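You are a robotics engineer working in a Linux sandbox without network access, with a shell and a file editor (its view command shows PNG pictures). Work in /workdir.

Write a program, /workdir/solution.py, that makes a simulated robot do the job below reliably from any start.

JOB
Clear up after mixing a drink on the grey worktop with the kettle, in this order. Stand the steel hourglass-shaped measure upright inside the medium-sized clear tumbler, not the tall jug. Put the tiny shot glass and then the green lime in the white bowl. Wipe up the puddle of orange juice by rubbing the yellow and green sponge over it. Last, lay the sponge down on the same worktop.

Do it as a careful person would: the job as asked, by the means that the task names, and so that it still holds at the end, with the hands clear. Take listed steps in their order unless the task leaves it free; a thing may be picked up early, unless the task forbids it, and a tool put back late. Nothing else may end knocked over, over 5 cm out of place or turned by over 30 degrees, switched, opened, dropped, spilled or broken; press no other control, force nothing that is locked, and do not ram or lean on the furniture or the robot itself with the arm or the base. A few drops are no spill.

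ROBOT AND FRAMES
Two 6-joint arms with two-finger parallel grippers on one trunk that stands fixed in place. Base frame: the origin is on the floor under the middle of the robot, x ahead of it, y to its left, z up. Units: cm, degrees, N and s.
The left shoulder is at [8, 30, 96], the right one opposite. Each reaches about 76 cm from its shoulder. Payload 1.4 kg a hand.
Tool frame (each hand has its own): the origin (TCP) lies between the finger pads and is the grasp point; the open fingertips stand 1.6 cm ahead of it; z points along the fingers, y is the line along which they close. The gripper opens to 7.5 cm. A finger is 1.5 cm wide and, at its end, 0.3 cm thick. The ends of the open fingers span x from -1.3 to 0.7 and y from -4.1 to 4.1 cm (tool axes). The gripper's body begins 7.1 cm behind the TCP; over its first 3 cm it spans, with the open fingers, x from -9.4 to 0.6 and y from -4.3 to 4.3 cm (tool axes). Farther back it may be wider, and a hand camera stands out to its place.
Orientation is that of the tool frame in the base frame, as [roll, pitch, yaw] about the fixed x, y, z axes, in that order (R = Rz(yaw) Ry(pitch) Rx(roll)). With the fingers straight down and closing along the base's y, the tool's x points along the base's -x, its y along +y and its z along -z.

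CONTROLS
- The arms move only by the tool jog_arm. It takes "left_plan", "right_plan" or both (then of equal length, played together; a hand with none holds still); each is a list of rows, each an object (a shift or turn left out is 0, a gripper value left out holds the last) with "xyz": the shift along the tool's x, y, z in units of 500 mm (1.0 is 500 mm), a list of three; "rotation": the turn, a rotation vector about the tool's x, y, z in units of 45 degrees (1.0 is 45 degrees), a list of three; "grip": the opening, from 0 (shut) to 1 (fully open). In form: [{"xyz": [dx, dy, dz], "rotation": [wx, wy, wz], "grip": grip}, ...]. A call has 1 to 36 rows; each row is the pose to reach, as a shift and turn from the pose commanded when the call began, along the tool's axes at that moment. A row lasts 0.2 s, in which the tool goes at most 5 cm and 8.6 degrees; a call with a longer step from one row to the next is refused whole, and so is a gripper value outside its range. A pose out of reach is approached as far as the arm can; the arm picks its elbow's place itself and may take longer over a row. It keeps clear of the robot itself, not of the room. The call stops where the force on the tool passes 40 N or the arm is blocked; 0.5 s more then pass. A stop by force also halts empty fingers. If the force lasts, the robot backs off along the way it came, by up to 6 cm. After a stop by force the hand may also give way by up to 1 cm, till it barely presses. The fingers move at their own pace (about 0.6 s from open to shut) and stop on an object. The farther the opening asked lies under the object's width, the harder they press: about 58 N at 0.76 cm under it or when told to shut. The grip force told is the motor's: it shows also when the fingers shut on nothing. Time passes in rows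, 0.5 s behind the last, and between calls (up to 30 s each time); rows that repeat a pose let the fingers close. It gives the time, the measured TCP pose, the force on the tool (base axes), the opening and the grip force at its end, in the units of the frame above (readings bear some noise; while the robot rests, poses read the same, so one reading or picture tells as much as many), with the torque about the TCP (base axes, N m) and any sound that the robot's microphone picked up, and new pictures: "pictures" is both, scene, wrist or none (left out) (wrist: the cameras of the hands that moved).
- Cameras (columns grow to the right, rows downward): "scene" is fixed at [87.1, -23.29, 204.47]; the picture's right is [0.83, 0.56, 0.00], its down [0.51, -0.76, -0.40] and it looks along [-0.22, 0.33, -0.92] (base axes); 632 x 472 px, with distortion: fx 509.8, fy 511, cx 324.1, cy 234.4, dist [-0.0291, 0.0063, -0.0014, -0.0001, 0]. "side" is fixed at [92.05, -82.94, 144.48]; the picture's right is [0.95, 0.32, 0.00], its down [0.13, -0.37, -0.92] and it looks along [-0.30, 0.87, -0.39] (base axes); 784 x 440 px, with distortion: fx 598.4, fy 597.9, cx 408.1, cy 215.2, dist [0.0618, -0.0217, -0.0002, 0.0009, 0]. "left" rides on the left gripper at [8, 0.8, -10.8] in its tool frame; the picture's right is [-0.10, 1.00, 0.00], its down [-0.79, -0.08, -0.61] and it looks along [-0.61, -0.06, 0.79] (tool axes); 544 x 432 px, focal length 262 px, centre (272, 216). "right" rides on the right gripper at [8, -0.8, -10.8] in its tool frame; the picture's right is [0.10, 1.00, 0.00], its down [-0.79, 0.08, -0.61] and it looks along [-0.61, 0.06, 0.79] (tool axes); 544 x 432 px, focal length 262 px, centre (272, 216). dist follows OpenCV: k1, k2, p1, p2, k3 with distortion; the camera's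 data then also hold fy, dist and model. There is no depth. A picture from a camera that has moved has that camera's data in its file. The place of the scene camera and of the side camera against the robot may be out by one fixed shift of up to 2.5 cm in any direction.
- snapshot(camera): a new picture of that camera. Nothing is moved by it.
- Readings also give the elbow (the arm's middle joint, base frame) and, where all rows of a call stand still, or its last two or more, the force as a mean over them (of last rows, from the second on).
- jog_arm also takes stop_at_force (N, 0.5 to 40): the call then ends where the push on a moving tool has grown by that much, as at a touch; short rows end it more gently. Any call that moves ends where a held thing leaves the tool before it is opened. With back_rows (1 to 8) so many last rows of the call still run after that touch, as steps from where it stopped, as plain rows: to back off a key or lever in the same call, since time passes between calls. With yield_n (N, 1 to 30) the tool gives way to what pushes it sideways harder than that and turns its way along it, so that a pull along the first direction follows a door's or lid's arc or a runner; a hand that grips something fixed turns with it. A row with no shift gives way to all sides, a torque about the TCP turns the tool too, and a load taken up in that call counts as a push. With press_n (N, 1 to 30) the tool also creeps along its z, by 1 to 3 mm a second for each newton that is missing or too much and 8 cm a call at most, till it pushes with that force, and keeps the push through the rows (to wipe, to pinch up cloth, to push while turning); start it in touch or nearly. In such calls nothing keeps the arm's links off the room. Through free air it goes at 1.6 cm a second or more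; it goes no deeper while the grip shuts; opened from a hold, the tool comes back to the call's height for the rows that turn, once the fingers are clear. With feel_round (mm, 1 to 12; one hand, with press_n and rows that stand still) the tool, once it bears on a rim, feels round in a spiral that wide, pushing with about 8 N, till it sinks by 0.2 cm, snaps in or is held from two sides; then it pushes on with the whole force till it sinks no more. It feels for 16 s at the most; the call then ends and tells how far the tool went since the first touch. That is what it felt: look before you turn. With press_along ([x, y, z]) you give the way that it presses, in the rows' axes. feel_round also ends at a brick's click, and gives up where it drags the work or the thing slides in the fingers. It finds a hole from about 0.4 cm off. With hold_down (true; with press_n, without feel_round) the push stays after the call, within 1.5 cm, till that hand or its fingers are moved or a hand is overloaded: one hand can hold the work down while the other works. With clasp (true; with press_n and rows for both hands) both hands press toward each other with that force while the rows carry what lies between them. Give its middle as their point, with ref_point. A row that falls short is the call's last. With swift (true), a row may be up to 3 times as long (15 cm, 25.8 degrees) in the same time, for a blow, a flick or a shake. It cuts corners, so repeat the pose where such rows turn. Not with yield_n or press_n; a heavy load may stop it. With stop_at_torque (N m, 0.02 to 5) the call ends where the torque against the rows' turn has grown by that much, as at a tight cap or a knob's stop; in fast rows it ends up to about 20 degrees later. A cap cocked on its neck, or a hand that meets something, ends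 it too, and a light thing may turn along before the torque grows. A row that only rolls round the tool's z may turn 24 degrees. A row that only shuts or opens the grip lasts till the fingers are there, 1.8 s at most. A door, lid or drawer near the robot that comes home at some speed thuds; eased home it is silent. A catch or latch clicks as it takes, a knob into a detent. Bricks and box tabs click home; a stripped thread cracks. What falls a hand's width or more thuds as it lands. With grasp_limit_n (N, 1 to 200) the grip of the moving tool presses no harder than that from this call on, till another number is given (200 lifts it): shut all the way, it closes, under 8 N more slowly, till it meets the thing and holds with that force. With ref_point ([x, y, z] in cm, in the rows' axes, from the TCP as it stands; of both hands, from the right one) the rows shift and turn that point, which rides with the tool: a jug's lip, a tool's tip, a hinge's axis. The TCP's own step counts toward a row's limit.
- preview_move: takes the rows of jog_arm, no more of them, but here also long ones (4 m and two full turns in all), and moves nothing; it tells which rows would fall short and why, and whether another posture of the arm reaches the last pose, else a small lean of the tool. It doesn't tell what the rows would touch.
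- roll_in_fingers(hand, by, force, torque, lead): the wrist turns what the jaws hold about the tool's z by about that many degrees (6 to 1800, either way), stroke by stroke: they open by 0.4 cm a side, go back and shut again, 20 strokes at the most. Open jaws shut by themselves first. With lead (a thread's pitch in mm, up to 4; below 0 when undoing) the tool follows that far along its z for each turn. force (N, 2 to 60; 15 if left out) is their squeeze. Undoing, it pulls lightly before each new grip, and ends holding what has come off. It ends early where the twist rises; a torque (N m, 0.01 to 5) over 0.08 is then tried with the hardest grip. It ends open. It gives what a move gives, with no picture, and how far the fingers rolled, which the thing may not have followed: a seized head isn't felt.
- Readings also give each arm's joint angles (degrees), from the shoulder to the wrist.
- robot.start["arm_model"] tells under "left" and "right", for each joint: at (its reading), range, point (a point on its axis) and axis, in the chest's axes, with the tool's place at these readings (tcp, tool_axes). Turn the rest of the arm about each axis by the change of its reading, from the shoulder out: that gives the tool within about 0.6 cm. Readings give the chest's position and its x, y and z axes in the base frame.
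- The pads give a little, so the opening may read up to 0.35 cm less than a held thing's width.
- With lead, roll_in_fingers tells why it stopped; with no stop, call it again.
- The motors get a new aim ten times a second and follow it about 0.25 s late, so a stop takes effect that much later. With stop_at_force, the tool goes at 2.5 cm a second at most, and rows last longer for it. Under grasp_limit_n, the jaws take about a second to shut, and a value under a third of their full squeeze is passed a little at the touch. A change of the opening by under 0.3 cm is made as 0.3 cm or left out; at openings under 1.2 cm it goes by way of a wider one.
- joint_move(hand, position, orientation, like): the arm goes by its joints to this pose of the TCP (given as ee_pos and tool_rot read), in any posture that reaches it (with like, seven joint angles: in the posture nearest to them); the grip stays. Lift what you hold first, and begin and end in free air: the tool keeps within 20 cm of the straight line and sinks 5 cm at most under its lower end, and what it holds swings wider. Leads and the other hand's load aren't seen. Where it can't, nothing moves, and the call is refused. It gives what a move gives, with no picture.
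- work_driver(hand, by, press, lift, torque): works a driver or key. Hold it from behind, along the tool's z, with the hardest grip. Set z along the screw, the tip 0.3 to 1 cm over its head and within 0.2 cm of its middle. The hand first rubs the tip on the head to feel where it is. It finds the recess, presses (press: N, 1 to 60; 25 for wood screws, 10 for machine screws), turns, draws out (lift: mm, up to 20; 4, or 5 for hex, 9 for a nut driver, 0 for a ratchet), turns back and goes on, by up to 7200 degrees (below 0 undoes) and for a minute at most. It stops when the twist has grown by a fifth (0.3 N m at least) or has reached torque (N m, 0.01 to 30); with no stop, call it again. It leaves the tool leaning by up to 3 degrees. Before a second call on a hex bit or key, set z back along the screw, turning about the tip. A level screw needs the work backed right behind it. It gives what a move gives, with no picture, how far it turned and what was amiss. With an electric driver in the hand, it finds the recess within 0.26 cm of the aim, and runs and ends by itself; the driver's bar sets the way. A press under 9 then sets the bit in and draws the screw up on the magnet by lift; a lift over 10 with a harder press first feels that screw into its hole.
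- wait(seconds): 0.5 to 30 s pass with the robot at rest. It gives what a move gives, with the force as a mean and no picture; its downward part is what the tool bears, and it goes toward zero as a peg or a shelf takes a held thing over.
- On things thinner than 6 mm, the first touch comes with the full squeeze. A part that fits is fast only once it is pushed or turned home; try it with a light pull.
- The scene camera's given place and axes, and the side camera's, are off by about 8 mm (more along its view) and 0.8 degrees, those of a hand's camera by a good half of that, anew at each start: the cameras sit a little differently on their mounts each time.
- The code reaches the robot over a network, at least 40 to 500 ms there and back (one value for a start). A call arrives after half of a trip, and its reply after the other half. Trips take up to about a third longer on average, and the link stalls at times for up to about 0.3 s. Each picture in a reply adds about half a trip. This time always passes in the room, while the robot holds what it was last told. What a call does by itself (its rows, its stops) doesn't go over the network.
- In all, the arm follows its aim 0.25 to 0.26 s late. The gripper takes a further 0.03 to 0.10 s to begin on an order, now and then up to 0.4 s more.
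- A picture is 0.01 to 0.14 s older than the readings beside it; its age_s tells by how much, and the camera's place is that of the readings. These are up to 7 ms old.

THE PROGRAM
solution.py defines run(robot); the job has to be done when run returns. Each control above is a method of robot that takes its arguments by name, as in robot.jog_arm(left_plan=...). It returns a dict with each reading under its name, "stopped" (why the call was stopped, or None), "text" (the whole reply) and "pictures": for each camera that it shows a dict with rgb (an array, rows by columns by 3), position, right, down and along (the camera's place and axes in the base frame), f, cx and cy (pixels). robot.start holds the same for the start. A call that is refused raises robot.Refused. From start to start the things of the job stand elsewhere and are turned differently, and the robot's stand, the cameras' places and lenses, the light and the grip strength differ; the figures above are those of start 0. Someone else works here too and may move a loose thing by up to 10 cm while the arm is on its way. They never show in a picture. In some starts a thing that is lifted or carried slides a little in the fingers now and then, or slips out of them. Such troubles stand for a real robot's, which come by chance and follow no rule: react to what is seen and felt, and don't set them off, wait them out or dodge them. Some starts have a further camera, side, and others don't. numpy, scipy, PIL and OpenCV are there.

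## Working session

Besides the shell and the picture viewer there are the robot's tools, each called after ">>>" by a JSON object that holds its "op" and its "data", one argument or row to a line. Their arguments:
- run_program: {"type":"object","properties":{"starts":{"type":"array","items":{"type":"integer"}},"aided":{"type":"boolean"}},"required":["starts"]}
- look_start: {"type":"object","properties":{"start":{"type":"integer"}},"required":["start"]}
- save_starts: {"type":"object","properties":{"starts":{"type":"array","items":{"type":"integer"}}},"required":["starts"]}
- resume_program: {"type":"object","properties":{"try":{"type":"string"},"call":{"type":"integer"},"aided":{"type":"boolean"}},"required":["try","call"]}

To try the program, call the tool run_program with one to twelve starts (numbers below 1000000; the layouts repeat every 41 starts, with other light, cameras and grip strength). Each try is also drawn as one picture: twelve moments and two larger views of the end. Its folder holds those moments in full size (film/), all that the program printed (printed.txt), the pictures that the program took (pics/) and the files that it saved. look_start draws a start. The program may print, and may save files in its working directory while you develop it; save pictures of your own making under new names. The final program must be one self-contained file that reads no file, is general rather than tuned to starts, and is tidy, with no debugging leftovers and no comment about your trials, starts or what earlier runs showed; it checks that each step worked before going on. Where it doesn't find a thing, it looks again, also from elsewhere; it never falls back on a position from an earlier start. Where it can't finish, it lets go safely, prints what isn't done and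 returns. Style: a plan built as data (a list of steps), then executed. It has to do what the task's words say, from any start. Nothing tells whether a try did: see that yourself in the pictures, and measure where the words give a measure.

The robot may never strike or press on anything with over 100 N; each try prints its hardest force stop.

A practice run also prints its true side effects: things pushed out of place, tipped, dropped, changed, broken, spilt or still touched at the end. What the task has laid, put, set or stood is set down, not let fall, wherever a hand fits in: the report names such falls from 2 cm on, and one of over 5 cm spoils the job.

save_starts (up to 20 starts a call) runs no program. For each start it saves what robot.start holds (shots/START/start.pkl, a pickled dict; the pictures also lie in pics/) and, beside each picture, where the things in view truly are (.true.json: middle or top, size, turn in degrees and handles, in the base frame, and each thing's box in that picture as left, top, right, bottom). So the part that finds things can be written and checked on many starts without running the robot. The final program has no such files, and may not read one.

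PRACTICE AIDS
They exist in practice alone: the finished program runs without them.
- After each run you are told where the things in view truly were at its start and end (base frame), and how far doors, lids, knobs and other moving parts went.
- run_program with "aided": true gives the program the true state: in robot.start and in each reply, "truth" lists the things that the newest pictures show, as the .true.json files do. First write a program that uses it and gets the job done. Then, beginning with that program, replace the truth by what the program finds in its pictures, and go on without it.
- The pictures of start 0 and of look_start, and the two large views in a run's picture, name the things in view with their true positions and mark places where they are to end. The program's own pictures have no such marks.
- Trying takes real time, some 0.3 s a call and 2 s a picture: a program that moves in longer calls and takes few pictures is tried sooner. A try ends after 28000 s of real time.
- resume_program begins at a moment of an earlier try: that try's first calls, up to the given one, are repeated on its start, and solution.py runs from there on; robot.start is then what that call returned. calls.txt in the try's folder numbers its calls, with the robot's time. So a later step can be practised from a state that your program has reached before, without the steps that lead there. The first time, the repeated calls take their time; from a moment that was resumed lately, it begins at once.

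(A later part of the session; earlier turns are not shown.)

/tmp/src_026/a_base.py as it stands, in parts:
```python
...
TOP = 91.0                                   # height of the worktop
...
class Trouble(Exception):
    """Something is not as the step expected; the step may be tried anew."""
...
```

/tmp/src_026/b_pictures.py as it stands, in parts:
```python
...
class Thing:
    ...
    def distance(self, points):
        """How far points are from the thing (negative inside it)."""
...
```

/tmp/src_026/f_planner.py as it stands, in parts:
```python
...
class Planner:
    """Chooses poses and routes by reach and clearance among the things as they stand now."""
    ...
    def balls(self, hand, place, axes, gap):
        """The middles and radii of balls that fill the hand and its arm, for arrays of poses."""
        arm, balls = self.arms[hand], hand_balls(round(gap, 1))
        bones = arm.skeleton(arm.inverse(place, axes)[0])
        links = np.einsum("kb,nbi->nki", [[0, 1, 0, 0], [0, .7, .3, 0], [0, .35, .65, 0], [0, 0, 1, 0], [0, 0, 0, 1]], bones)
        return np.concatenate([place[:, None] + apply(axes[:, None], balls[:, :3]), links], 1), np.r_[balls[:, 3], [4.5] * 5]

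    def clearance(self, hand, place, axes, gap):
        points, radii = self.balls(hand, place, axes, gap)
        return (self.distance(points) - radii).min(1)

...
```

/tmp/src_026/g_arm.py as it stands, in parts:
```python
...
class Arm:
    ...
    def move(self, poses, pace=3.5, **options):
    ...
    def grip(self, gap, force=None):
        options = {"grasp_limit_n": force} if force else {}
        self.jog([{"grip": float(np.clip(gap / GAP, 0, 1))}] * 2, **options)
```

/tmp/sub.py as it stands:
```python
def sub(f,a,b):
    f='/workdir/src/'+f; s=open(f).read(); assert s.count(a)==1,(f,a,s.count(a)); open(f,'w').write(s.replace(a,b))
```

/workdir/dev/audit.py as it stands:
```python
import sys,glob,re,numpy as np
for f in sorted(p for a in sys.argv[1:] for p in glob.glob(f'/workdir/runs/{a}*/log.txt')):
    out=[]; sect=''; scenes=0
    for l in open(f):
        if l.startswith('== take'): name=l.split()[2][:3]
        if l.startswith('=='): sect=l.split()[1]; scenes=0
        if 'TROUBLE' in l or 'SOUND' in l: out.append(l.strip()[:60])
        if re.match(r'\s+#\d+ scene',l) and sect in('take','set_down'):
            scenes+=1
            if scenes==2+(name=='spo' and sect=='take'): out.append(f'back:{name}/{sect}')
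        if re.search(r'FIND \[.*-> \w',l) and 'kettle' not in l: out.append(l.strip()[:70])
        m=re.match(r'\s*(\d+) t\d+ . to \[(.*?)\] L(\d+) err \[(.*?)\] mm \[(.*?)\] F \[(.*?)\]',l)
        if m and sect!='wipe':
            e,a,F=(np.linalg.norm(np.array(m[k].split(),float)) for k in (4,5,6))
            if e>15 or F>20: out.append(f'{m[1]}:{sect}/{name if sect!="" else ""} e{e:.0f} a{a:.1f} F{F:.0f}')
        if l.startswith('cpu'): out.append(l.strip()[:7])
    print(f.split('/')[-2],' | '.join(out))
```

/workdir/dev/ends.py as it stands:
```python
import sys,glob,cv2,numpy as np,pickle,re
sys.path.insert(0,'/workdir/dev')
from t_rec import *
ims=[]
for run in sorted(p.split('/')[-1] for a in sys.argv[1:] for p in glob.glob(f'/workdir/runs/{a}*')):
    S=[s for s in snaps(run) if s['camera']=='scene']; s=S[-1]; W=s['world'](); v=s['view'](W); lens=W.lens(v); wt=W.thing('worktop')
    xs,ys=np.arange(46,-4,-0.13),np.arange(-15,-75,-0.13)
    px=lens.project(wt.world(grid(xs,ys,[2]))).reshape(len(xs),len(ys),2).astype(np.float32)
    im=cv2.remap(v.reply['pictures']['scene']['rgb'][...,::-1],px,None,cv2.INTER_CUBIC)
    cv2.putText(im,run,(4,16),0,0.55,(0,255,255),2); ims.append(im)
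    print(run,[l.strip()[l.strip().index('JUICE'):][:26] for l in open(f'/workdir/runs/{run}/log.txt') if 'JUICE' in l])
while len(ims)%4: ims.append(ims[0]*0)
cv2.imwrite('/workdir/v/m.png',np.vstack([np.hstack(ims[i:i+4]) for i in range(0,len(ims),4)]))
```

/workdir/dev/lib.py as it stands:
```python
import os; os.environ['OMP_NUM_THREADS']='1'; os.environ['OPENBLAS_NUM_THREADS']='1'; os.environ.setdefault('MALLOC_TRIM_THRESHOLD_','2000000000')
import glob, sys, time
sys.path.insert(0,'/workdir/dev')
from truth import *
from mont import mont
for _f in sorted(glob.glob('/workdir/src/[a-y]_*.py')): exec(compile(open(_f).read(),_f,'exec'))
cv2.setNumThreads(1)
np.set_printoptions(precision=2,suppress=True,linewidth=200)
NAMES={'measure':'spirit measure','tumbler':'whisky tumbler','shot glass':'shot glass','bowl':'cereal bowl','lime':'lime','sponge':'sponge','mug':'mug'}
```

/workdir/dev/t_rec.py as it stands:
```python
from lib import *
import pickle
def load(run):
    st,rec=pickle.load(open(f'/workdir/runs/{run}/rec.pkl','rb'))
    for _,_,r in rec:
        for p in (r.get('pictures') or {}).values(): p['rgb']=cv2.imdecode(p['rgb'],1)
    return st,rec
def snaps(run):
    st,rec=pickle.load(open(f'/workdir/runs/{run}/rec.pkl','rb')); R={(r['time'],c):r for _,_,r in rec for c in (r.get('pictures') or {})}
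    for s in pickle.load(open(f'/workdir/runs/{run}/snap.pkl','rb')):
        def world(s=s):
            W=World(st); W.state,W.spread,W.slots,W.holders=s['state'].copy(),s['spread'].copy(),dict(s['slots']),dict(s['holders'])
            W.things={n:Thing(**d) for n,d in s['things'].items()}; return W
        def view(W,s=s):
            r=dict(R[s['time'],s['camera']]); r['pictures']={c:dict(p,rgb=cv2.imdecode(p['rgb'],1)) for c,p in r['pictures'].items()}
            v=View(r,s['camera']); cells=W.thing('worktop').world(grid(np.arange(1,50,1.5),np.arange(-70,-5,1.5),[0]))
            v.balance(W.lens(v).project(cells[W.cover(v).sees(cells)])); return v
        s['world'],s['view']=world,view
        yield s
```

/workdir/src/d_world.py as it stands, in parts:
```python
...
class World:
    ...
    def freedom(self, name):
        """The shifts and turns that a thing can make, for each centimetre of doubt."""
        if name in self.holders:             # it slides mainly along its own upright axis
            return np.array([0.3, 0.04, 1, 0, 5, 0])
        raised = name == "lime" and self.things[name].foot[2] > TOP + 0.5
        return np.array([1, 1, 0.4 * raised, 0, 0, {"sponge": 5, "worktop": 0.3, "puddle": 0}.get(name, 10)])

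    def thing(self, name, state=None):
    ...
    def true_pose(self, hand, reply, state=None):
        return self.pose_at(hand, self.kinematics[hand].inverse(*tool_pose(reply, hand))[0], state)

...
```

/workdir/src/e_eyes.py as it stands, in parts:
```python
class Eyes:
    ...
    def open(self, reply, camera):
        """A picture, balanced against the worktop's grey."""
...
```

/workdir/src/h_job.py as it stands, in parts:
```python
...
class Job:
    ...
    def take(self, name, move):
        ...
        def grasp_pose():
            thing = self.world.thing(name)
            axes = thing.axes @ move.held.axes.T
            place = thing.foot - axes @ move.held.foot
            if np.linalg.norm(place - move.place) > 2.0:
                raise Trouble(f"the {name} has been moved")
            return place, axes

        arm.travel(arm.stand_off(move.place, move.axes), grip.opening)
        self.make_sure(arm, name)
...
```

```bash
cd /workdir; sed -n 50,62p runs/026_start63/log.txt | cut -c1-150; cat > dev/t_clr.py <<'E'
from t_rec import *
run,n,hand=sys.argv[1],int(sys.argv[2]),sys.argv[3]; calls=[int(a) for a in sys.argv[4:]]
st,rec=pickle.load(open(f'/workdir/runs/{run}/rec.pkl','rb'))
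s=next(s for s in snaps(run) if s['n']==n); W=s['world'](); P=Planner(W,'shot glass')
for c in calls:
    r=rec[c-1][2]; p,a=W.true_pose(hand,r); pts,rad=P.balls(hand,p[None],a[None],r[hand+'_finger_gap'])
    out=[]
    for name,T in P.things.items():
        d=T.distance(pts[0])-rad; k=d.argmin()
        if d[k]<3: out.append(f'{name} {d[k]:.1f} ball{k} {(a.T@(pts[0,k]-p)).round(1)} r{rad[k]}')
    print(c,p.round(1),a[:,2].round(2),a[:,0].round(2),out)
E
cd dev; python3 t_clr.py 026_start63 19 left 42 45 46 47 48 49 50 51 52 53; ls ../runs/026_start63/film | head -20
```

```text
 42 t116 l to [64.5 17.3 101.4] L50 err [0.4 -0.2 0.7] mm [0.1 -0.3 0.1] F [-7.3 2.0 -2.8] gap 6.79 
  #16 scene pud74 lim75 spo76 bow80 wor79 mea89 tum88 
  #17 left wor78 sho53  J[2.2 -2.1 -1.8 -0.3 -0.3 -0.2]
 45 t122 l to [66.0 17.2 98.6] L50 err [-2.3 -2.9 3.1] mm [-0.3 0.1 -0.3] F [-7.1 1.0 -1.6] gap 6.79 
 46 t123 l to [66.0 17.2 98.6] L50 err [-0.3 -1.8 1.0] mm [-0.3 0.1 -0.3] F [-4.3 0.1 0.0] gap 6.79 
  #18 left bow90 wor25 sho63  J[2.1 -2.1 -1.7 -0.4 -0.3 -0.2]
 48 t126 l to [66.8 16.9 95.5] L49 err [-1.5 1.7 -2.3] mm [0.2 0.5 0.2] F [-0.7 -0.9 2.9] gap 6.79 
 49 t127 l to [66.8 16.9 95.5] L50 err [-1.1 1.5 -3.1] mm [0.2 0.5 0.1] F [-3.0 0.1 1.8] gap 6.79 
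 50 t128 l to [66.8 16.9 95.5] L50 err [1.3 1.0 -3.6] mm [0.0 0.2 0.1] F [7.7 -2.9 3.6] gap 6.79 
 51 grip 35 {'grip': 0.0} gaps 4.52 7.51 33.3 0.1 
 52 t133 l to [64.8 17.7 101.0] L49 err [1.8 0.0 -4.6] mm [0.4 0.3 0.1] F [-2.5 0.4 -2.3] gap 4.52 
  #19 left sho57 bow91 wor77  J[2.1 -2.1 -1.7 -0.5 -0.3 -0.2] held [3.2 -0.0 2.4][-44.8 -0.0 -35.7]
== set_down  
42 [ 64.5  17.2 101.4] [ 0.76 -0.12 -0.64] [-0.63  0.1  -0.77] ['tumbler 2.8 ball58 [  9.  -0. -12.] r2.3']
45 [65.8 16.7 98.9] [ 0.73 -0.24 -0.64] [-0.61  0.19 -0.77] ['tumbler -0.3 ball58 [  9.  -0. -12.] r2.3', 'measure 1.9 ball57 [  5.  -0. -12.] r1.4']
46 [66.  16.8 98.7] [ 0.73 -0.24 -0.64] [-0.61  0.19 -0.77] ['tumbler -0.5 ball58 [  9.   0. -12.] r2.3', 'measure 1.7 ball57 [  5.  -0. -12.] r1.4']
47 [66.  16.9 98.7] [ 0.73 -0.24 -0.64] [-0.61  0.19 -0.77] ['tumbler -0.5 ball58 [  9.   0. -12.] r2.3', 'measure 1.6 ball57 [  5.  -0. -12.] r1.4']
48 [66.9 17.2 95.3] [ 0.73 -0.22 -0.65] [-0.62  0.19 -0.76] ['worktop 2.9 ball58 [  9.   0. -12.] r2.3', 'tumbler -1.0 ball58 [  9.   0. -12.] r2.3', 'measure 1.4 ball57 [  5.  -0. -12.] r1.4']
49 [66.9 17.2 95.2] [ 0.73 -0.22 -0.64] [-0.62  0.19 -0.76] ['worktop 2.8 ball58 [  9.  -0. -12.] r2.3', 'tumbler -1.0 ball58 [  9.  -0. -12.] r2.3', 'measure 1.4 ball57 [  5.  -0. -12.] r1.4']
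50 [67.2 17.1 95.2] [ 0.73 -0.22 -0.64] [-0.61  0.19 -0.77] ['worktop 2.7 ball58 [  9.   0. -12.] r2.3', 'tumbler -1.2 ball58 [  9.   0. -12.] r2.3', 'measure 1.4 ball57 [  5.   0. -12.] r1.4']
51 [67.1 17.1 95.1] [ 0.73 -0.22 -0.64] [-0.61  0.19 -0.77] ['worktop 2.6 ball58 [  9.   0. -12.] r2.3', 'tumbler -1.2 ball58 [  9.   0. -12.] r2.3', 'measure 1.4 ball57 [  5.   0. -12.] r1.4']
52 [ 65.1  17.8 100.6] [ 0.73 -0.22 -0.65] [-0.62  0.19 -0.76] ['tumbler 0.5 ball58 [  9.  -0. -12.] r2.3', 'measure 1.9 ball58 [  9.  -0. -12.] r2.3']
53 [ 65.1  17.8 100.6] [ 0.73 -0.22 -0.65] [-0.62  0.19 -0.76] ['tumbler 0.5 ball58 [  9.  -0. -12.] r2.3', 'measure 1.9 ball58 [  9.  -0. -12.] r2.3']
00_0s.png
01_19s.png
02_42s.png
03_66s.png
04_85s.png
05_118s.png
06_140s.png
07_172s.png
08_194s.png
09_240s.png
10_276s.png
11_301s.png
```

```bash
cd /tmp; cat > e4.py <<'E'
from sub import sub
sub('d_world.py', '''        raised = name == "lime" and self.things[name].foot[2] > TOP + 0.5
        return np.array([1, 1, 0.4 * raised, 0, 0, {"sponge": 5, "worktop": 0.3, "puddle": 0}.get(name, 10)])''',
'''        thing = self.things[name]
        raised = name == "lime" and thing.foot[2] > TOP + 0.5
        return np.array([1, 1, 0.4 * raised, 0, 0, {"lime": 10, "sponge": 5, "worktop": 0.3}.get(name, 10 * thing.lying)])''')
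sub('h_job.py', '''                raise Trouble(f"the {name} has been moved")
''', '''                raise Trouble(f"the {name} has been moved")
            if Planner(self.world, name).clearance(move.hand, place[None], axes[None], grip.opening) < -0.4:
                raise Trouble(f"there is no room at the {name}")
''')
E
python3 e4.py; cd /workdir; ./build.sh; grep -n "freedom" src/*.py | cut -c1-160
```

```text
2037 solution.py
src/d_world.py:77:        self.renew(thing.name, doubt * self.freedom(thing.name))
src/d_world.py:84:    def freedom(self, name):
src/d_world.py:201:            scope = np.diag(np.pad(0.2 * self.freedom(name), (len(slots) - 6, 0)) ** 2) if spotted else spread
src/d_world.py:206:            moved = fitted(doubt * self.freedom(name))
src/d_world.py:209:                self.loosen(name, doubt * self.freedom(name))
src/e_eyes.py:47:        world.loosen(load.name, 0.15 * world.freedom(load.name))
```

>>> {"op": "run_program", "data": {
  "starts": [61,66,63,67,68,69,70,71,72,74,75,77]
}}

```text
start 61: the program ran to its end; ended at 269 s after 123 calls; force stops 0; side effects: none; picture: runs/027_start61/film.png
truly, at the start (base frame, cm): spirit measure middle [41.6, 21.9, 95.4], turned 102.0 degrees; tumbler top [57.4, 15.0, 92.5], turned -6.0 degrees; shot glass middle [58.3, 3.7, 94.0], turned -72.0 degrees; cereal bowl middle [57.7, -13.7, 94.4], turned 89.0 degrees; lime middle [47.3, 6.9, 93.4]; sponge middle [40.1, -26.9, 92.6]; left wet bar worktop top [65.8, 8.1, 91.0], turned -90.0 degrees; mug middle [48.0, 33.0, 95.7], turned -160.0 degrees; whisky tumbler middle [57.4, 15.0, 95.4], turned -6.0 degrees; kettle switch middle [61.3, 25.3, 94.8], turned to 0.0 degrees (shut 0.0, open 14.0); top wet bar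 drawer middle [59.5, 13.8, 78.7], slid to 0.0 (shut 0.0, open 47.5); second wet bar drawer middle [59.5, 13.8, 64.1], slid to 0.0 (shut 0.0, open 47.5); kettle base middle [71.0, 30.8, 92.1], turned -90.0 degrees; kettle middle [71.0, 27.7, 102.4], turned -90.0 degrees
truly, at the end (base frame, cm): spirit measure middle [57.4, 14.7, 96.9], turned 90.0 degrees; tumbler top [57.4, 15.0, 92.5], turned -6.0 degrees; shot glass middle [59.7, -13.9, 94.9], turned -97.0 degrees; cereal bowl middle [57.7, -13.7, 94.4], turned 89.0 degrees; lime middle [55.0, -13.4, 94.5]; sponge middle [44.0, -20.8, 92.6]; left wet bar worktop top [65.8, 8.1, 91.0], turned -90.0 degrees; mug middle [48.0, 33.0, 95.7], turned -160.0 degrees; whisky tumbler middle [57.4, 15.0, 95.4], turned -6.0 degrees; kettle switch middle [61.3, 25.3, 94.8], turned to 0.0 degrees (shut 0.0, open 14.0); kettle lid middle [71.1, 30.5, 112.5], turned to -0.0 degrees (shut 0.0, open 82.0)
truly, parts that move: kettle switch turns from 0 (shut) to 14 (open) degrees: 0 at the start, 0 to 0 on the way, 0 at the end; top wet bar drawer slides from 0 (shut) to 475 (open) mm: 0 at the start, 0 to 0 on the way, 0 at the end; second wet bar drawer slides from 0 (shut) to 475 (open) mm: 0 at the start, 0 to 0 on the way, 0 at the end; kettle lid turns from 0 (shut) to 82 (open) degrees: -0 at the start, -0 to -0 on the way, -0 at the end

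start 66: the program ran to its end; ended at 324 s after 136 calls; force stops 0; side effects: none; picture: runs/027_start66/film.png
truly, at the start (base frame, cm): spirit measure middle [39.2, 22.4, 95.4], turned -113.0 degrees; tumbler top [56.0, 16.4, 92.5], turned 0.0 degrees; shot glass middle [57.3, 4.6, 94.0], turned 91.0 degrees; cereal bowl middle [59.9, -15.5, 94.4], turned -96.0 degrees; lime middle [46.4, 4.6, 93.4]; sponge middle [43.7, -26.8, 92.6]; left wet bar worktop top [65.8, 8.1, 91.0], turned -90.0 degrees; mug middle [48.0, 33.0, 95.7], turned -160.0 degrees; whisky tumbler middle [56.0, 16.4, 95.4], turned 0.0 degrees; kettle switch middle [61.3, 25.3, 94.8], turned to 0.0 degrees (shut 0.0, open 14.0); top wet bar drawer middle [59.5, 13.8, 78.7], slid to 0.0 (shut 0.0, open 47.5); kettle base middle [71.0, 30.8, 92.1], turned -90.0 degrees; kettle middle [71.0, 27.7, 102.4], turned -90.0 degrees
truly, at the end (base frame, cm): spirit measure middle [55.6, 16.2, 96.9], turned -123.0 degrees; tumbler top [56.0, 16.4, 92.5], turned 0.0 degrees; shot glass middle [58.0, -15.6, 94.8], turned 60.0 degrees; cereal bowl middle [59.9, -15.5, 94.4], turned -96.0 degrees; lime middle [62.6, -15.2, 94.5]; sponge middle [44.6, -21.2, 92.6]; left wet bar worktop top [65.8, 8.1, 91.0], turned -90.0 degrees; mug middle [48.0, 33.0, 95.7], turned -160.0 degrees; whisky tumbler middle [56.0, 16.4, 95.4], turned 0.0 degrees; kettle switch middle [61.3, 25.3, 94.8], turned to 0.0 degrees (shut 0.0, open 14.0); kettle lid middle [71.1, 30.5, 112.5], turned to -0.0 degrees (shut 0.0, open 82.0)
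truly, parts that move: kettle switch turns from 0 (shut) to 14 (open) degrees: 0 at the start, 0 to 0 on the way, 0 at the end; top wet bar drawer slides from 0 (shut) to 475 (open) mm: 0 at the start, 0 to 0 on the way, 0 at the end; kettle lid turns from 0 (shut) to 82 (open) degrees: -0 at the start, -0 to -0 on the way, -0 at the end; second wet bar drawer slides from 0 (shut) to 475 (open) mm: 0 at the start, 0 to 0 on the way, 0 at the end
put the shot glass in the bowl: the shot glass is not where it was

start 63: the program ran to its end; ended at 286 s after 121 calls; force stops 0; side effects: none; picture: runs/027_start63/film.png
truly, at the start (base frame, cm): spirit measure middle [39.0, 27.0, 95.4], turned -117.0 degrees; tumbler top [56.4, 25.1, 92.5], turned -69.0 degrees; shot glass middle [67.3, 16.8, 94.0], turned -141.0 degrees; cereal bowl middle [60.4, -4.7, 94.4], turned 105.0 degrees; lime middle [53.0, 12.5, 93.4]; sponge middle [43.5, -15.7, 92.6]; left wet bar worktop top [65.8, 18.1, 91.0], turned -90.0 degrees; mug middle [48.0, 43.0, 95.7], turned -160.0 degrees; whisky tumbler middle [56.4, 25.1, 95.4], turned -69.0 degrees; kettle switch middle [61.3, 35.3, 94.8], turned to 0.0 degrees (shut 0.0, open 14.0); top wet bar drawer middle [59.5, 23.8, 78.7], slid to 0.0 (shut 0.0, open 47.5); second wet bar drawer middle [59.5, 23.8, 64.1], slid to 0.0 (shut 0.0, open 47.5); kettle base middle [71.0, 40.8, 92.1], turned -90.0 degrees; kettle middle [71.0, 37.7, 102.4], turned -90.0 degrees
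truly, at the end (base frame, cm): spirit measure middle [56.6, 24.9, 96.9], turned -118.0 degrees; tumbler top [56.4, 25.1, 92.5], turned -69.0 degrees; shot glass middle [59.1, -3.5, 94.8], turned -174.0 degrees; cereal bowl middle [60.4, -4.7, 94.4], turned 105.0 degrees; lime middle [62.2, -6.7, 94.5]; sponge middle [44.0, -10.6, 92.6]; left wet bar worktop top [65.8, 18.1, 91.0], turned -90.0 degrees; mug middle [48.0, 43.0, 95.7], turned -160.0 degrees; whisky tumbler middle [56.4, 25.1, 95.4], turned -69.0 degrees; kettle switch middle [61.3, 35.3, 94.8], turned to 0.0 degrees (shut 0.0, open 14.0)
truly, parts that move: kettle switch turns from 0 (shut) to 14 (open) degrees: 0 at the start, 0 to 0 on the way, 0 at the end; top wet bar drawer slides from 0 (shut) to 475 (open) mm: 0 at the start, 0 to 0 on the way, 0 at the end; second wet bar drawer slides from 0 (shut) to 475 (open) mm: 0 at the start, 0 to 0 on the way, 0 at the end; kettle lid turns from 0 (shut) to 82 (open) degrees: -0 at the start, -0 to -0 on the way, -0 at the end

start 67: the program ran to its end; ended at 257 s after 127 calls; force stops 0; side effects: none; picture: runs/027_start67/film.png
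truly, at the start (base frame, cm): spirit measure middle [48.8, 21.4, 95.4], turned -130.0 degrees; tumbler top [63.7, 8.6, 92.5], turned 69.0 degrees; shot glass middle [54.2, 6.1, 94.0], turned -100.0 degrees; cereal bowl middle [59.4, -16.1, 94.4], turned 149.0 degrees; lime middle [37.1, 16.7, 93.4]; sponge middle [38.4, -28.9, 92.6]; left wet bar worktop top [65.8, 8.1, 91.0], turned -90.0 degrees; mug middle [48.0, 33.0, 95.7], turned -160.0 degrees; kettle switch middle [61.3, 25.3, 94.8], turned to 0.0 degrees (shut 0.0, open 14.0); whisky tumbler middle [63.7, 8.6, 95.4], turned 69.0 degrees; kettle middle [71.0, 27.7, 102.4], turned -90.0 degrees; top wet bar drawer middle [59.5, 13.8, 78.7], slid to 0.0 (shut 0.0, open 47.5); kettle lid middle [71.1, 30.5, 112.5], turned to -0.0 degrees (shut 0.0, open 82.0); kettle base middle [71.0, 30.8, 92.1], turned -90.0 degrees
truly, at the end (base frame, cm): spirit measure middle [63.7, 8.6, 96.9], turned -136.0 degrees; tumbler top [63.7, 8.6, 92.5], turned 69.0 degrees; shot glass middle [57.4, -16.3, 94.9], turned -131.0 degrees; cereal bowl middle [59.4, -16.1, 94.4], turned 149.0 degrees; lime middle [62.2, -16.0, 95.0]; sponge middle [43.6, -21.8, 92.6]; left wet bar worktop top [65.8, 8.1, 91.0], turned -90.0 degrees; mug middle [48.0, 33.0, 95.7], turned -160.0 degrees; kettle switch middle [61.3, 25.3, 94.8], turned to 0.0 degrees (shut 0.0, open 14.0); kettle lid middle [71.1, 30.5, 112.5], turned to -0.0 degrees (shut 0.0, open 82.0)
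truly, parts that move: kettle switch turns from 0 (shut) to 14 (open) degrees: 0 at the start, 0 to 0 on the way, 0 at the end; top wet bar drawer slides from 0 (shut) to 475 (open) mm: 0 at the start, 0 to 0 on the way, 0 at the end; kettle lid turns from 0 (shut) to 82 (open) degrees: -0 at the start, -0 to -0 on the way, -0 at the end; second wet bar drawer slides from 0 (shut) to 475 (open) mm: 0 at the start, 0 to 0 on the way, 0 at the end

start 68: the program ran to its end; ended at 283 s after 139 calls; force stops 0; side effects: none; picture: runs/027_start68/film.png
truly, at the start (base frame, cm): spirit measure middle [55.5, 21.8, 95.4], turned 29.0 degrees; tumbler top [61.5, 8.5, 92.5], turned 96.0 degrees; shot glass middle [51.8, 3.6, 94.0], turned 58.0 degrees; cereal bowl middle [58.7, -13.8, 94.4], turned -92.0 degrees; lime middle [40.9, 6.8, 93.4]; sponge middle [39.5, -17.4, 92.6]; left wet bar worktop top [65.8, 8.1, 91.0], turned -90.0 degrees; mug middle [48.0, 33.0, 95.7], turned -160.0 degrees; kettle switch middle [61.3, 25.3, 94.8], turned to 0.0 degrees (shut 0.0, open 14.0); top wet bar drawer middle [59.5, 13.8, 78.7], slid to 0.0 (shut 0.0, open 47.5); whisky tumbler middle [61.5, 8.5, 95.4], turned 96.0 degrees; second wet bar drawer middle [59.5, 13.8, 64.1], slid to 0.0 (shut 0.0, open 47.5); kettle base middle [71.0, 30.8, 92.1], turned -90.0 degrees; kettle middle [71.0, 27.7, 102.4], turned -90.0 degrees
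truly, at the end (base frame, cm): spirit measure middle [61.8, 8.0, 96.9], turned 19.0 degrees; tumbler top [61.5, 8.5, 92.5], turned 96.0 degrees; shot glass middle [60.8, -13.5, 95.0], turned 21.0 degrees; cereal bowl middle [58.7, -13.8, 94.4], turned -92.0 degrees; lime middle [55.9, -13.8, 95.0]; sponge middle [44.5, -20.9, 92.6]; left wet bar worktop top [65.8, 8.1, 91.0], turned -90.0 degrees; mug middle [48.0, 33.0, 95.7], turned -160.0 degrees; kettle switch middle [61.3, 25.3, 94.8], turned to 0.0 degrees (shut 0.0, open 14.0); kettle lid middle [71.1, 30.5, 112.5], turned to -0.0 degrees (shut 0.0, open 82.0); whisky tumbler middle [61.5, 8.5, 95.4], turned 96.0 degrees
truly, parts that move: kettle switch turns from 0 (shut) to 14 (open) degrees: 0 at the start, 0 to 0 on the way, 0 at the end; top wet bar drawer slides from 0 (shut) to 475 (open) mm: 0 at the start, 0 to 0 on the way, 0 at the end; second wet bar drawer slides from 0 (shut) to 475 (open) mm: 0 at the start, 0 to 0 on the way, 0 at the end; kettle lid turns from 0 (shut) to 82 (open) degrees: -0 at the start, -0 to -0 on the way, -0 at the end
put the shot glass in the bowl: the shot glass is not where it was

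start 69: the program ran to its end; ended at 274 s after 126 calls; force stops 0; side effects: none; picture: runs/027_start69/film.png
truly, at the start (base frame, cm): spirit measure middle [51.3, 23.6, 95.4], turned -133.0 degrees; tumbler top [66.0, 10.0, 92.5], turned -51.0 degrees; shot glass middle [49.8, 8.1, 94.0], turned -152.0 degrees; cereal bowl middle [58.5, -11.4, 94.4], turned -86.0 degrees; lime middle [39.2, 16.2, 93.4]; sponge middle [40.3, -20.0, 92.6]; left wet bar worktop top [65.8, 13.1, 91.0], turned -90.0 degrees; mug middle [48.0, 38.0, 95.7], turned -160.0 degrees; kettle switch middle [61.3, 30.3, 94.8], turned to 0.0 degrees (shut 0.0, open 14.0); top wet bar drawer middle [59.5, 18.8, 78.7], slid to 0.0 (shut 0.0, open 47.5); kettle base middle [71.0, 35.8, 92.1], turned -90.0 degrees; second wet bar drawer middle [59.5, 18.8, 64.1], slid to 0.0 (shut 0.0, open 47.5); kettle middle [71.0, 32.7, 102.4], turned -90.0 degrees
truly, at the end (base frame, cm): spirit measure middle [65.9, 10.1, 96.9], turned -142.0 degrees; tumbler top [66.0, 10.0, 92.5], turned -51.0 degrees; shot glass middle [57.0, -12.7, 94.9], turned -172.0 degrees; cereal bowl middle [58.5, -11.4, 94.4], turned -86.0 degrees; lime middle [60.5, -9.5, 94.6]; sponge middle [43.8, -16.2, 92.6]; left wet bar worktop top [65.8, 13.1, 91.0], turned -90.0 degrees; mug middle [48.0, 38.0, 95.7], turned -160.0 degrees; kettle switch middle [61.3, 30.3, 94.8], turned to 0.0 degrees (shut 0.0, open 14.0); kettle lid middle [71.1, 35.5, 112.5], turned to -0.0 degrees (shut 0.0, open 82.0)
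truly, parts that move: kettle switch turns from 0 (shut) to 14 (open) degrees: 0 at the start, 0 to 0 on the way, 0 at the end; top wet bar drawer slides from 0 (shut) to 475 (open) mm: 0 at the start, 0 to 0 on the way, 0 at the end; second wet bar drawer slides from 0 (shut) to 475 (open) mm: 0 at the start, 0 to 0 on the way, 0 at the end; kettle lid turns from 0 (shut) to 82 (open) degrees: -0 at the start, -0 to -0 on the way, -0 at the end

start 70: the program ran to its end; ended at 304 s after 120 calls; force stops 0; side effects: none; picture: runs/027_start70/film.png
truly, at the start (base frame, cm): spirit measure middle [46.6, 13.7, 95.4], turned -94.0 degrees; tumbler top [66.2, 17.1, 92.5], turned 114.0 degrees; shot glass middle [56.1, 12.5, 94.0], turned -72.0 degrees; cereal bowl middle [59.0, -5.0, 94.4], turned 0.0 degrees; lime middle [38.8, 24.5, 93.4]; sponge middle [46.5, -18.7, 92.6]; left wet bar worktop top [65.8, 18.1, 91.0], turned -90.0 degrees; mug middle [48.0, 43.0, 95.7], turned -160.0 degrees; kettle switch middle [61.3, 35.3, 94.8], turned to 0.0 degrees (shut 0.0, open 14.0); top wet bar drawer middle [59.5, 23.8, 78.7], slid to 0.0 (shut 0.0, open 47.5); second wet bar drawer middle [59.5, 23.8, 64.1], slid to 0.0 (shut 0.0, open 47.5); kettle base middle [71.0, 40.8, 92.1], turned -90.0 degrees; whisky tumbler middle [66.2, 17.1, 95.4], turned 114.0 degrees; kettle middle [71.0, 37.7, 102.4], turned -90.0 degrees
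truly, at the end (base frame, cm): spirit measure middle [65.9, 16.8, 96.9], turned -85.0 degrees; tumbler top [66.2, 17.1, 92.5], turned 114.0 degrees; shot glass middle [57.7, -3.8, 94.8], turned -98.0 degrees; cereal bowl middle [59.0, -5.0, 94.4], turned 0.0 degrees; lime middle [61.1, -6.7, 94.5]; sponge middle [44.0, -11.0, 92.6]; left wet bar worktop top [65.8, 18.1, 91.0], turned -90.0 degrees; mug middle [48.0, 43.0, 95.7], turned -160.0 degrees; kettle switch middle [61.3, 35.3, 94.8], turned to 0.0 degrees (shut 0.0, open 14.0); whisky tumbler middle [66.2, 17.1, 95.4], turned 114.0 degrees
truly, parts that move: kettle switch turns from 0 (shut) to 14 (open) degrees: 0 at the start, 0 to 0 on the way, 0 at the end; top wet bar drawer slides from 0 (shut) to 475 (open) mm: 0 at the start, 0 to 0 on the way, 0 at the end; second wet bar drawer slides from 0 (shut) to 475 (open) mm: 0 at the start, 0 to 0 on the way, 0 at the end; kettle lid turns from 0 (shut) to 82 (open) degrees: -0 at the start, -0 to -0 on the way, -0 at the end

start 71: the program ran to its end; ended at 287 s after 127 calls; force stops 0; side effects: none; picture: runs/027_start71/film.png
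truly, at the start (base frame, cm): spirit measure middle [49.3, 14.8, 95.4], turned 5.0 degrees; tumbler top [69.3, 5.1, 92.5], turned -15.0 degrees; shot glass middle [56.0, 2.6, 94.0], turned 169.0 degrees; cereal bowl middle [65.1, -15.7, 94.4], turned 122.0 degrees; lime middle [43.5, 3.5, 93.4]; sponge middle [43.9, -16.8, 92.6]; left wet bar worktop top [70.8, 8.1, 91.0], turned -90.0 degrees; mug middle [53.0, 33.0, 95.7], turned -160.0 degrees; kettle switch middle [66.3, 25.3, 94.8], turned to 0.0 degrees (shut 0.0, open 14.0); top wet bar drawer middle [64.5, 13.8, 78.7], slid to 0.0 (shut 0.0, open 47.5)
truly, at the end (base frame, cm): spirit measure middle [68.9, 5.4, 96.9], turned 5.0 degrees; tumbler top [69.3, 5.1, 92.5], turned -15.0 degrees; shot glass middle [63.3, -15.4, 94.9], turned 147.0 degrees; cereal bowl middle [65.1, -15.7, 94.4], turned 123.0 degrees; lime middle [67.7, -16.5, 94.5]; sponge middle [44.4, -17.4, 92.6]; left wet bar worktop top [70.8, 8.1, 91.0], turned -90.0 degrees; mug middle [53.0, 33.0, 95.7], turned -160.0 degrees; kettle switch middle [66.3, 25.3, 94.8], turned to 0.0 degrees (shut 0.0, open 14.0)
truly, parts that move: kettle switch turns from 0 (shut) to 14 (open) degrees: 0 at the start, 0 to 0 on the way, 0 at the end; top wet bar drawer slides from 0 (shut) to 475 (open) mm: 0 at the start, 0 to 0 on the way, 0 at the end; kettle lid turns from 0 (shut) to 82 (open) degrees: -0 at the start, -0 to -0 on the way, -0 at the end; second wet bar drawer slides from 0 (shut) to 475 (open) mm: 0 at the start, 0 to 0 on the way, 0 at the end

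start 72: the program ran to its end; ended at 271 s after 127 calls; force stops 0; side effects: none; picture: runs/027_start72/film.png
truly, at the start (base frame, cm): spirit measure middle [52.7, 29.8, 95.4], turned -42.0 degrees; tumbler top [67.1, 15.1, 92.5], turned -83.0 degrees; shot glass middle [51.6, 22.0, 94.0], turned 134.0 degrees; cereal bowl middle [58.0, -4.2, 94.4], turned 172.0 degrees; lime middle [42.3, 15.3, 93.4]; sponge middle [41.6, -13.8, 92.6]; left wet bar worktop top [65.8, 18.1, 91.0], turned -90.0 degrees; mug middle [48.0, 43.0, 95.7], turned -160.0 degrees; kettle switch middle [61.3, 35.3, 94.8], turned to 0.0 degrees (shut 0.0, open 14.0)
truly, at the end (base frame, cm): spirit measure middle [67.5, 15.2, 96.9], turned -57.0 degrees; tumbler top [67.1, 15.1, 92.5], turned -83.0 degrees; shot glass middle [56.2, -5.0, 94.9], turned 98.0 degrees; cereal bowl middle [58.0, -4.2, 94.4], turned 172.0 degrees; lime middle [60.8, -3.9, 94.9]; sponge middle [43.7, -10.8, 92.6]; left wet bar worktop top [65.8, 18.1, 91.0], turned -90.0 degrees; mug middle [48.0, 43.0, 95.7], turned -160.0 degrees; kettle switch middle [61.3, 35.3, 94.8], turned to 0.0 degrees (shut 0.0, open 14.0); kettle lid middle [71.1, 40.5, 112.5], turned to -0.0 degrees (shut 0.0, open 82.0)
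truly, parts that move: kettle switch turns from 0 (shut) to 14 (open) degrees: 0 at the start, 0 to 0 on the way, 0 at the end; top wet bar drawer slides from 0 (shut) to 475 (open) mm: 0 at the start, 0 to 0 on the way, 0 at the end; kettle lid turns from 0 (shut) to 82 (open) degrees: -0 at the start, -0 to -0 on the way, -0 at the end; second wet bar drawer slides from 0 (shut) to 475 (open) mm: 0 at the start, 0 to 0 on the way, 0 at the end

start 74: the program ran to its end; ended at 267 s after 121 calls; force stops 0; side effects: none; picture: runs/027_start74/film.png
truly, at the start (base frame, cm): spirit measure middle [39.4, 23.8, 95.4], turned -74.0 degrees; tumbler top [50.3, 23.7, 92.5], turned 58.0 degrees; shot glass middle [61.1, 13.2, 94.0], turned 17.0 degrees; cereal bowl middle [59.7, -6.4, 94.4], turned 34.0 degrees; lime middle [40.6, 14.8, 93.4]; sponge middle [41.9, -12.5, 92.6]; left wet bar worktop top [65.8, 18.1, 91.0], turned -90.0 degrees; mug middle [48.0, 43.0, 95.7], turned -160.0 degrees; whisky tumbler middle [50.3, 23.7, 95.4], turned 58.0 degrees; kettle switch middle [61.3, 35.3, 94.8], turned to 0.0 degrees (shut 0.0, open 14.0); top wet bar drawer middle [59.5, 23.8, 78.7], slid to 0.0 (shut 0.0, open 47.5); second wet bar drawer middle [59.5, 23.8, 64.1], slid to 0.0 (shut 0.0, open 47.5); kettle base middle [71.0, 40.8, 92.1], turned -90.0 degrees; kettle middle [71.0, 37.7, 102.4], turned -90.0 degrees
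truly, at the end (base frame, cm): spirit measure middle [50.2, 23.7, 96.9], turned -75.0 degrees; tumbler top [50.3, 23.7, 92.5], turned 58.0 degrees; shot glass middle [57.5, -6.4, 95.0], turned -10.0 degrees; cereal bowl middle [59.7, -6.4, 94.4], turned 34.0 degrees; lime middle [62.5, -6.4, 95.0]; sponge middle [44.4, -10.6, 92.6]; left wet bar worktop top [65.8, 18.1, 91.0], turned -90.0 degrees; whisky tumbler middle [50.3, 23.7, 95.4], turned 58.0 degrees; mug middle [48.0, 43.0, 95.7], turned -160.0 degrees; kettle switch middle [61.3, 35.3, 94.8], turned to 0.0 degrees (shut 0.0, open 14.0)
truly, parts that move: kettle switch turns from 0 (shut) to 14 (open) degrees: 0 at the start, 0 to 0 on the way, 0 at the end; top wet bar drawer slides from 0 (shut) to 475 (open) mm: 0 at the start, 0 to 0 on the way, 0 at the end; second wet bar drawer slides from 0 (shut) to 475 (open) mm: 0 at the start, 0 to 0 on the way, 0 at the end; kettle lid turns from 0 (shut) to 82 (open) degrees: -0 at the start, -0 to -0 on the way, -0 at the end

start 75: the program ran to its end; ended at 264 s after 121 calls; force stops 0; side effects: none; picture: runs/027_start75/film.png
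truly, at the start (base frame, cm): spirit measure middle [51.9, 15.5, 95.4], turned -39.0 degrees; tumbler top [74.9, 5.6, 92.5], turned 7.0 degrees; shot glass middle [55.6, -0.6, 94.0], turned 78.0 degrees; cereal bowl middle [64.0, -20.0, 94.4], turned 0.0 degrees; lime middle [47.5, 3.0, 93.4]; sponge middle [49.9, -30.0, 92.6]; left wet bar worktop top [70.8, 3.1, 91.0], turned -90.0 degrees; mug middle [53.0, 28.0, 95.7], turned -160.0 degrees; kettle switch middle [66.3, 20.3, 94.8], turned to 0.0 degrees (shut 0.0, open 14.0); top wet bar drawer middle [64.5, 8.8, 78.7], slid to 0.0 (shut 0.0, open 47.5)
truly, at the end (base frame, cm): spirit measure middle [74.5, 5.7, 96.9], turned -49.0 degrees; tumbler top [74.9, 5.6, 92.5], turned 7.0 degrees; shot glass middle [62.0, -19.9, 94.9], turned 54.0 degrees; cereal bowl middle [64.0, -20.0, 94.4], turned 0.0 degrees; lime middle [66.8, -19.8, 94.7]; sponge middle [48.8, -25.9, 92.6]; left wet bar worktop top [70.8, 3.1, 91.0], turned -90.0 degrees; mug middle [53.0, 28.0, 95.7], turned -160.0 degrees; kettle switch middle [66.3, 20.3, 94.8], turned to 0.0 degrees (shut 0.0, open 14.0)
truly, parts that move: kettle switch turns from 0 (shut) to 14 (open) degrees: 0 at the start, 0 to 0 on the way, 0 at the end; top wet bar drawer slides from 0 (shut) to 475 (open) mm: 0 at the start, 0 to 0 on the way, 0 at the end; kettle lid turns from 0 (shut) to 82 (open) degrees: -0 at the start, -0 to -0 on the way, -0 at the end; second wet bar drawer slides from 0 (shut) to 475 (open) mm: 0 at the start, 0 to 0 on the way, 0 at the end

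start 77: the program ran to its end; ended at 360 s after 149 calls; force stops 0; side effects: none; picture: runs/027_start77/film.png
truly, at the start (base frame, cm): spirit measure middle [37.9, 24.5, 95.4], turned 119.0 degrees; tumbler top [67.4, 16.4, 92.5], turned -145.0 degrees; shot glass middle [48.8, 19.9, 94.0], turned 78.0 degrees; cereal bowl middle [59.0, -5.0, 94.4], turned 0.0 degrees; lime middle [39.9, 13.8, 93.4]; sponge middle [39.6, -16.4, 92.6]; left wet bar worktop top [65.8, 18.1, 91.0], turned -90.0 degrees; mug middle [48.0, 43.0, 95.7], turned -160.0 degrees; kettle switch middle [61.3, 35.3, 94.8], turned to 0.0 degrees (shut 0.0, open 14.0); top wet bar drawer middle [59.5, 23.8, 78.7], slid to 0.0 (shut 0.0, open 47.5); second wet bar drawer middle [59.5, 23.8, 64.1], slid to 0.0 (shut 0.0, open 47.5); kettle base middle [71.0, 40.8, 92.1], turned -90.0 degrees; kettle middle [71.0, 37.7, 102.4], turned -90.0 degrees; whisky tumbler middle [67.4, 16.4, 95.4], turned -145.0 degrees
truly, at the end (base frame, cm): spirit measure middle [68.1, 16.6, 96.9], turned 115.0 degrees; tumbler top [67.7, 16.6, 92.5], turned -146.0 degrees; shot glass middle [61.0, -4.9, 94.9], turned 39.0 degrees; cereal bowl middle [59.0, -5.0, 94.4], turned 0.0 degrees; lime middle [56.1, -5.5, 94.8]; sponge middle [44.2, -10.6, 92.6]; left wet bar worktop top [65.8, 18.1, 91.0], turned -90.0 degrees; mug middle [48.0, 43.0, 95.7], turned -160.0 degrees; kettle switch middle [61.3, 35.3, 94.8], turned to 0.0 degrees (shut 0.0, open 14.0)
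truly, parts that move: kettle switch turns from 0 (shut) to 14 (open) degrees: 0 at the start, 0 to 0 on the way, 0 at the end; top wet bar drawer slides from 0 (shut) to 475 (open) mm: 0 at the start, 0 to 0 on the way, 0 at the end; second wet bar drawer slides from 0 (shut) to 475 (open) mm: 0 at the start, 0 to 0 on the way, 0 at the end; kettle lid turns from 0 (shut) to 82 (open) degrees: -0 at the start, -0 to -0 on the way, -0 at the end
stand the measure in the tumbler: the measure is not where it was
```

```bash
cd /workdir; python3 dev/audit.py 027_ 2>&1 | cut -c1-400; python3 dev/ends.py 027_; for s in 66 68 77; do echo; grep -v "^ *[0-9]* t" runs/027_start$s/log.txt | grep -B7 -A16 TROUBLE | cut -c1-150; done
```

```text
027_start61 cpu 33.
027_start63 cpu 43.
027_start66 back:sho/take | !! TROUBLE the shot glass is not where it was | #21 scene FIND ['shot glass', 'shot glass'] -> sho[66.0 6.7 91.0]  sho | 63:take/sho e16 a1.7 F8 | 88:set_down/lim e16 a1.9 F9 | cpu 53.
027_start67 1:/ e19 a4.1 F5 | 4:/ e19 a4.6 F3 | 36:set_down/mea e19 a1.5 F9 | cpu 37.
027_start68 back:sho/take | !! TROUBLE the shot glass is not where it was | #21 scene FIND ['shot glass', 'shot glass'] -> sho[53.6 12.2 91.0]  sh | 65:take/sho e17 a2.6 F7 | cpu 45.
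027_start69 back:mea/set_down | cpu 51.
027_start70 cpu 64.
027_start71 35:set_down/mea e15 a1.4 F1 | cpu 53.
027_start72 back:mea/set_down | cpu 39.
027_start74 cpu 46.
027_start75 cpu 46.
027_start77 back:mea/take | !! TROUBLE the measure is not where it was | back:sho/take | 70:take/sho e15 a2.0 F9 | 85:set_down/sho e20 a2.5 F5 | cpu 74.
027_start61 ['JUICE seen 0.94 wet 0']
027_start63 ['JUICE seen 1.00 wet 0']
027_start66 ['JUICE seen 1.00 wet 0']
027_start67 ['JUICE seen 1.00 wet 0']
027_start68 ['JUICE seen 0.98 wet 0']
027_start69 ['JUICE seen 1.00 wet 0']
027_start70 ['JUICE seen 1.00 wet 0']
027_start71 ['JUICE seen 1.00 wet 0']
027_start72 ['JUICE seen 0.97 wet 0']
027_start74 ['JUICE seen 1.00 wet 0']
027_start75 ['JUICE seen 0.98 wet 0']
027_start77 ['JUICE seen 0.98 wet 0']

== survey
  #15 scene pud73 wor83 lim75 spo73 bow60 mea66 tum87 sho74  wor>[36.9 46.0 91.0] pud>[45.8 -5.5 91.0] lim>[46.4 4.8 91.0] tum>[55.9 16.5 91.0] sho>[5
== take shot glass 
  #16 scene lim72 spo73 bow59 wor83 mea66 tum87 sho13 
  #17 right lim71 wor71 mea24 tum60 sho-23  J[1.0 2.7 -0.8 -0.2 0.1 -0.1]
  #18 scene pud75 lim75 spo73 bow59 wor83 mea67 tum87 sho2 
  #19 right lim72 bow85 wor75 mea20 tum58 sho-10  J[1.1 2.7 -0.7 -0.2 0.1 -0.1]
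!! TROUBLE the shot glass is not where it was
== recover 
 47 grip  {} gaps 4.98 6.8 0.0 0.0 
== survey
  #20 scene pud73 wor82 lim75 spo73 bow58 mea67 tum87 sho-8 
  #21 scene FIND ['shot glass', 'shot glass'] -> sho[66.0 6.7 91.0]  sho>[66.0 6.7 91.0]
== tour left
  #22 left pud73 wor81 lim72 spo58 bow86 mea41 tum78 sho53  J[-1.3 -1.1 -0.8 -0.0 0.3 -0.1]
  #23 left pud68 wor82 lim70 spo63 bow82 mea42 tum74 sho54  J[-1.2 -1.1 -0.9 0.0 0.2 -0.1]
  #24 scene TOPPLED shot glass [66.1 6.6 94.0] yaw 0 
== take shot glass 
  #25 scene pud73 spo73 bow59 wor83 mea87 tum90 sho36 
  #26 left bow91 wor66 sho60  J[-1.4 -1.1 -0.9 -0.1 0.3 -0.1]
  #27 left wor47 sho58  J[-1.5 -1.1 -0.8 -0.2 0.3 -0.1]
 62 grip 35 {'grip': 0.0} gaps 4.48 6.8 33.1 0.0 
  #28 left sho63 wor70  J[-1.5 -1.1 -0.9 -0.2 0.3 -0.1] held [4.7 -0.0 2.6][-49.9 0.1 -28.2]
== set_down  

== survey
  #15 scene pud74 wor75 lim76 spo76 bow81 mea87 tum89 sho76  mea>[61.8 8.0 92.5]
== take shot glass 
  #16 scene lim76 bow78 wor76 mea80 tum87 
  #17 right lim65 bow85 wor55 mea20 tum73 sho-11  J[3.2 -0.1 -1.3 -0.0 0.3 -0.1]
  #18 scene pud74 lim75 spo75 bow81 wor74 mea87 tum88 sho-2 
  #19 right pud71 lim70 spo64 bow81 mea13 tum51 sho-27  J[3.2 -0.3 -1.4 0.0 0.3 -0.1]
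!! TROUBLE the shot glass is not where it was
== recover 
 48 grip  {} gaps 5.0 6.8 0.0 0.0 
== survey
  #20 scene pud74 wor75 lim76 spo76 bow81 mea86 tum89 sho-1 
  #21 scene FIND ['shot glass', 'shot glass'] -> sho[53.6 12.2 91.0]  sho>[53.6 12.2 91.0]
== tour left
  #22 left pud74 lim72 spo67 bow87 mea39 tum34 sho50  J[-0.9 1.9 -2.3 -0.2 -0.1 -0.1]
  #23 left pud70 wor78 lim69 spo69 bow82 mea27 tum62 sho36  J[-0.9 1.9 -2.4 -0.2 -0.1 -0.1]
  #24 left FIND ['shot glass'] ->   J[-0.9 1.9 -2.4 -0.2 -0.1 -0.1]
  #25 scene TOPPLED shot glass [53.7 12.1 94.0] yaw 0 
== take shot glass 
  #26 scene lim75 bow81 wor76 mea82 tum87 sho30 
  #27 right mea34 tum43 sho43  J[3.3 -0.5 -1.8 0.1 0.4 -0.1] P[0.2 0.1 -0.1 -0.4 -0.1 0.8]
  #28 right mea36 tum39 sho52  J[3.1 -0.6 -1.9 0.1 0.3 -0.2] wor>[36.7 45.7 91.0]
 64 grip 35 {'grip': 0.0} gaps 7.51 4.55 0.0 32.9 
  #29 right sho38 mea40 tum52  J[3.2 -0.6 -1.9 0.1 0.4 -0.2] held [3.7 -0.0 2.5][-45.6 -0.1 -34.7]

== survey
  #7 scene pud73 wor82 lim77 spo75 bow59 mea79 tum89 sho79  mea>[41.6 25.7 91.0]
== take measure 
  #8 scene pud73 lim77 spo75 bow60 wor82 mea37 tum89 sho79  bow>[58.6 -5.3 91.0]
  #9 left lim68 bow77 wor44 mea-1 tum41 sho-20  J[0.3 -1.5 2.5 -0.0 -0.1 -0.2] wor>[36.9 55.7 91.0]
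  #10 scene pud73 lim77 spo75 bow59 wor81 mea79 tum89 sho79 
  #11 left pud69 lim70 bow83 wor50 mea-10 tum53 sho25  J[0.4 -1.7 2.4 0.0 -0.1 -0.2]
!! TROUBLE the measure is not where it was
== recover 
 25 grip  {} gaps 6.4 7.49 0.1 0.0 
== survey
  #12 scene pud73 wor81 lim77 spo75 bow58 mea80 tum89 sho79 
== tour left
  #13 left pud71 wor78 lim73 spo66 bow83 mea-6 tum70 sho36  J[0.3 -1.7 2.5 -0.0 -0.1 -0.2]
  #14 left pud65 wor82 lim69 spo70 bow82 tum82 sho60  J[0.3 -1.7 2.4 -0.0 -0.1 -0.3]
== tour right
  #15 right pud47 wor65 lim69 spo70 bow36 tum52 sho59  J[1.9 1.2 -2.1 -0.4 0.1 -0.1]
  #16 right pud65 wor72 lim70 bow53 mea67 tum70 sho52  J[1.9 1.1 -2.2 -0.4 0.1 -0.1] mea>[37.7 24.2 91.0]
  #17 scene TOPPLED measure [37.7 24.2 95.4] yaw 0 
== take measure 
  #18 scene pud72 lim77 spo75 bow61 wor81 mea89 tum89 sho79 
  #19 left pud68 lim69 bow77 wor44 mea55 tum35 sho46  J[0.3 -1.7 2.4 0.0 -0.1 -0.3]
  #20 left pud65 lim68 bow72 wor56 mea55 tum50 sho38  J[0.4 -1.8 2.4 0.0 -0.1 -0.2]
 43 grip 35 {'grip': 0.0} gaps 4.16 7.49 32.9 0.0 
```

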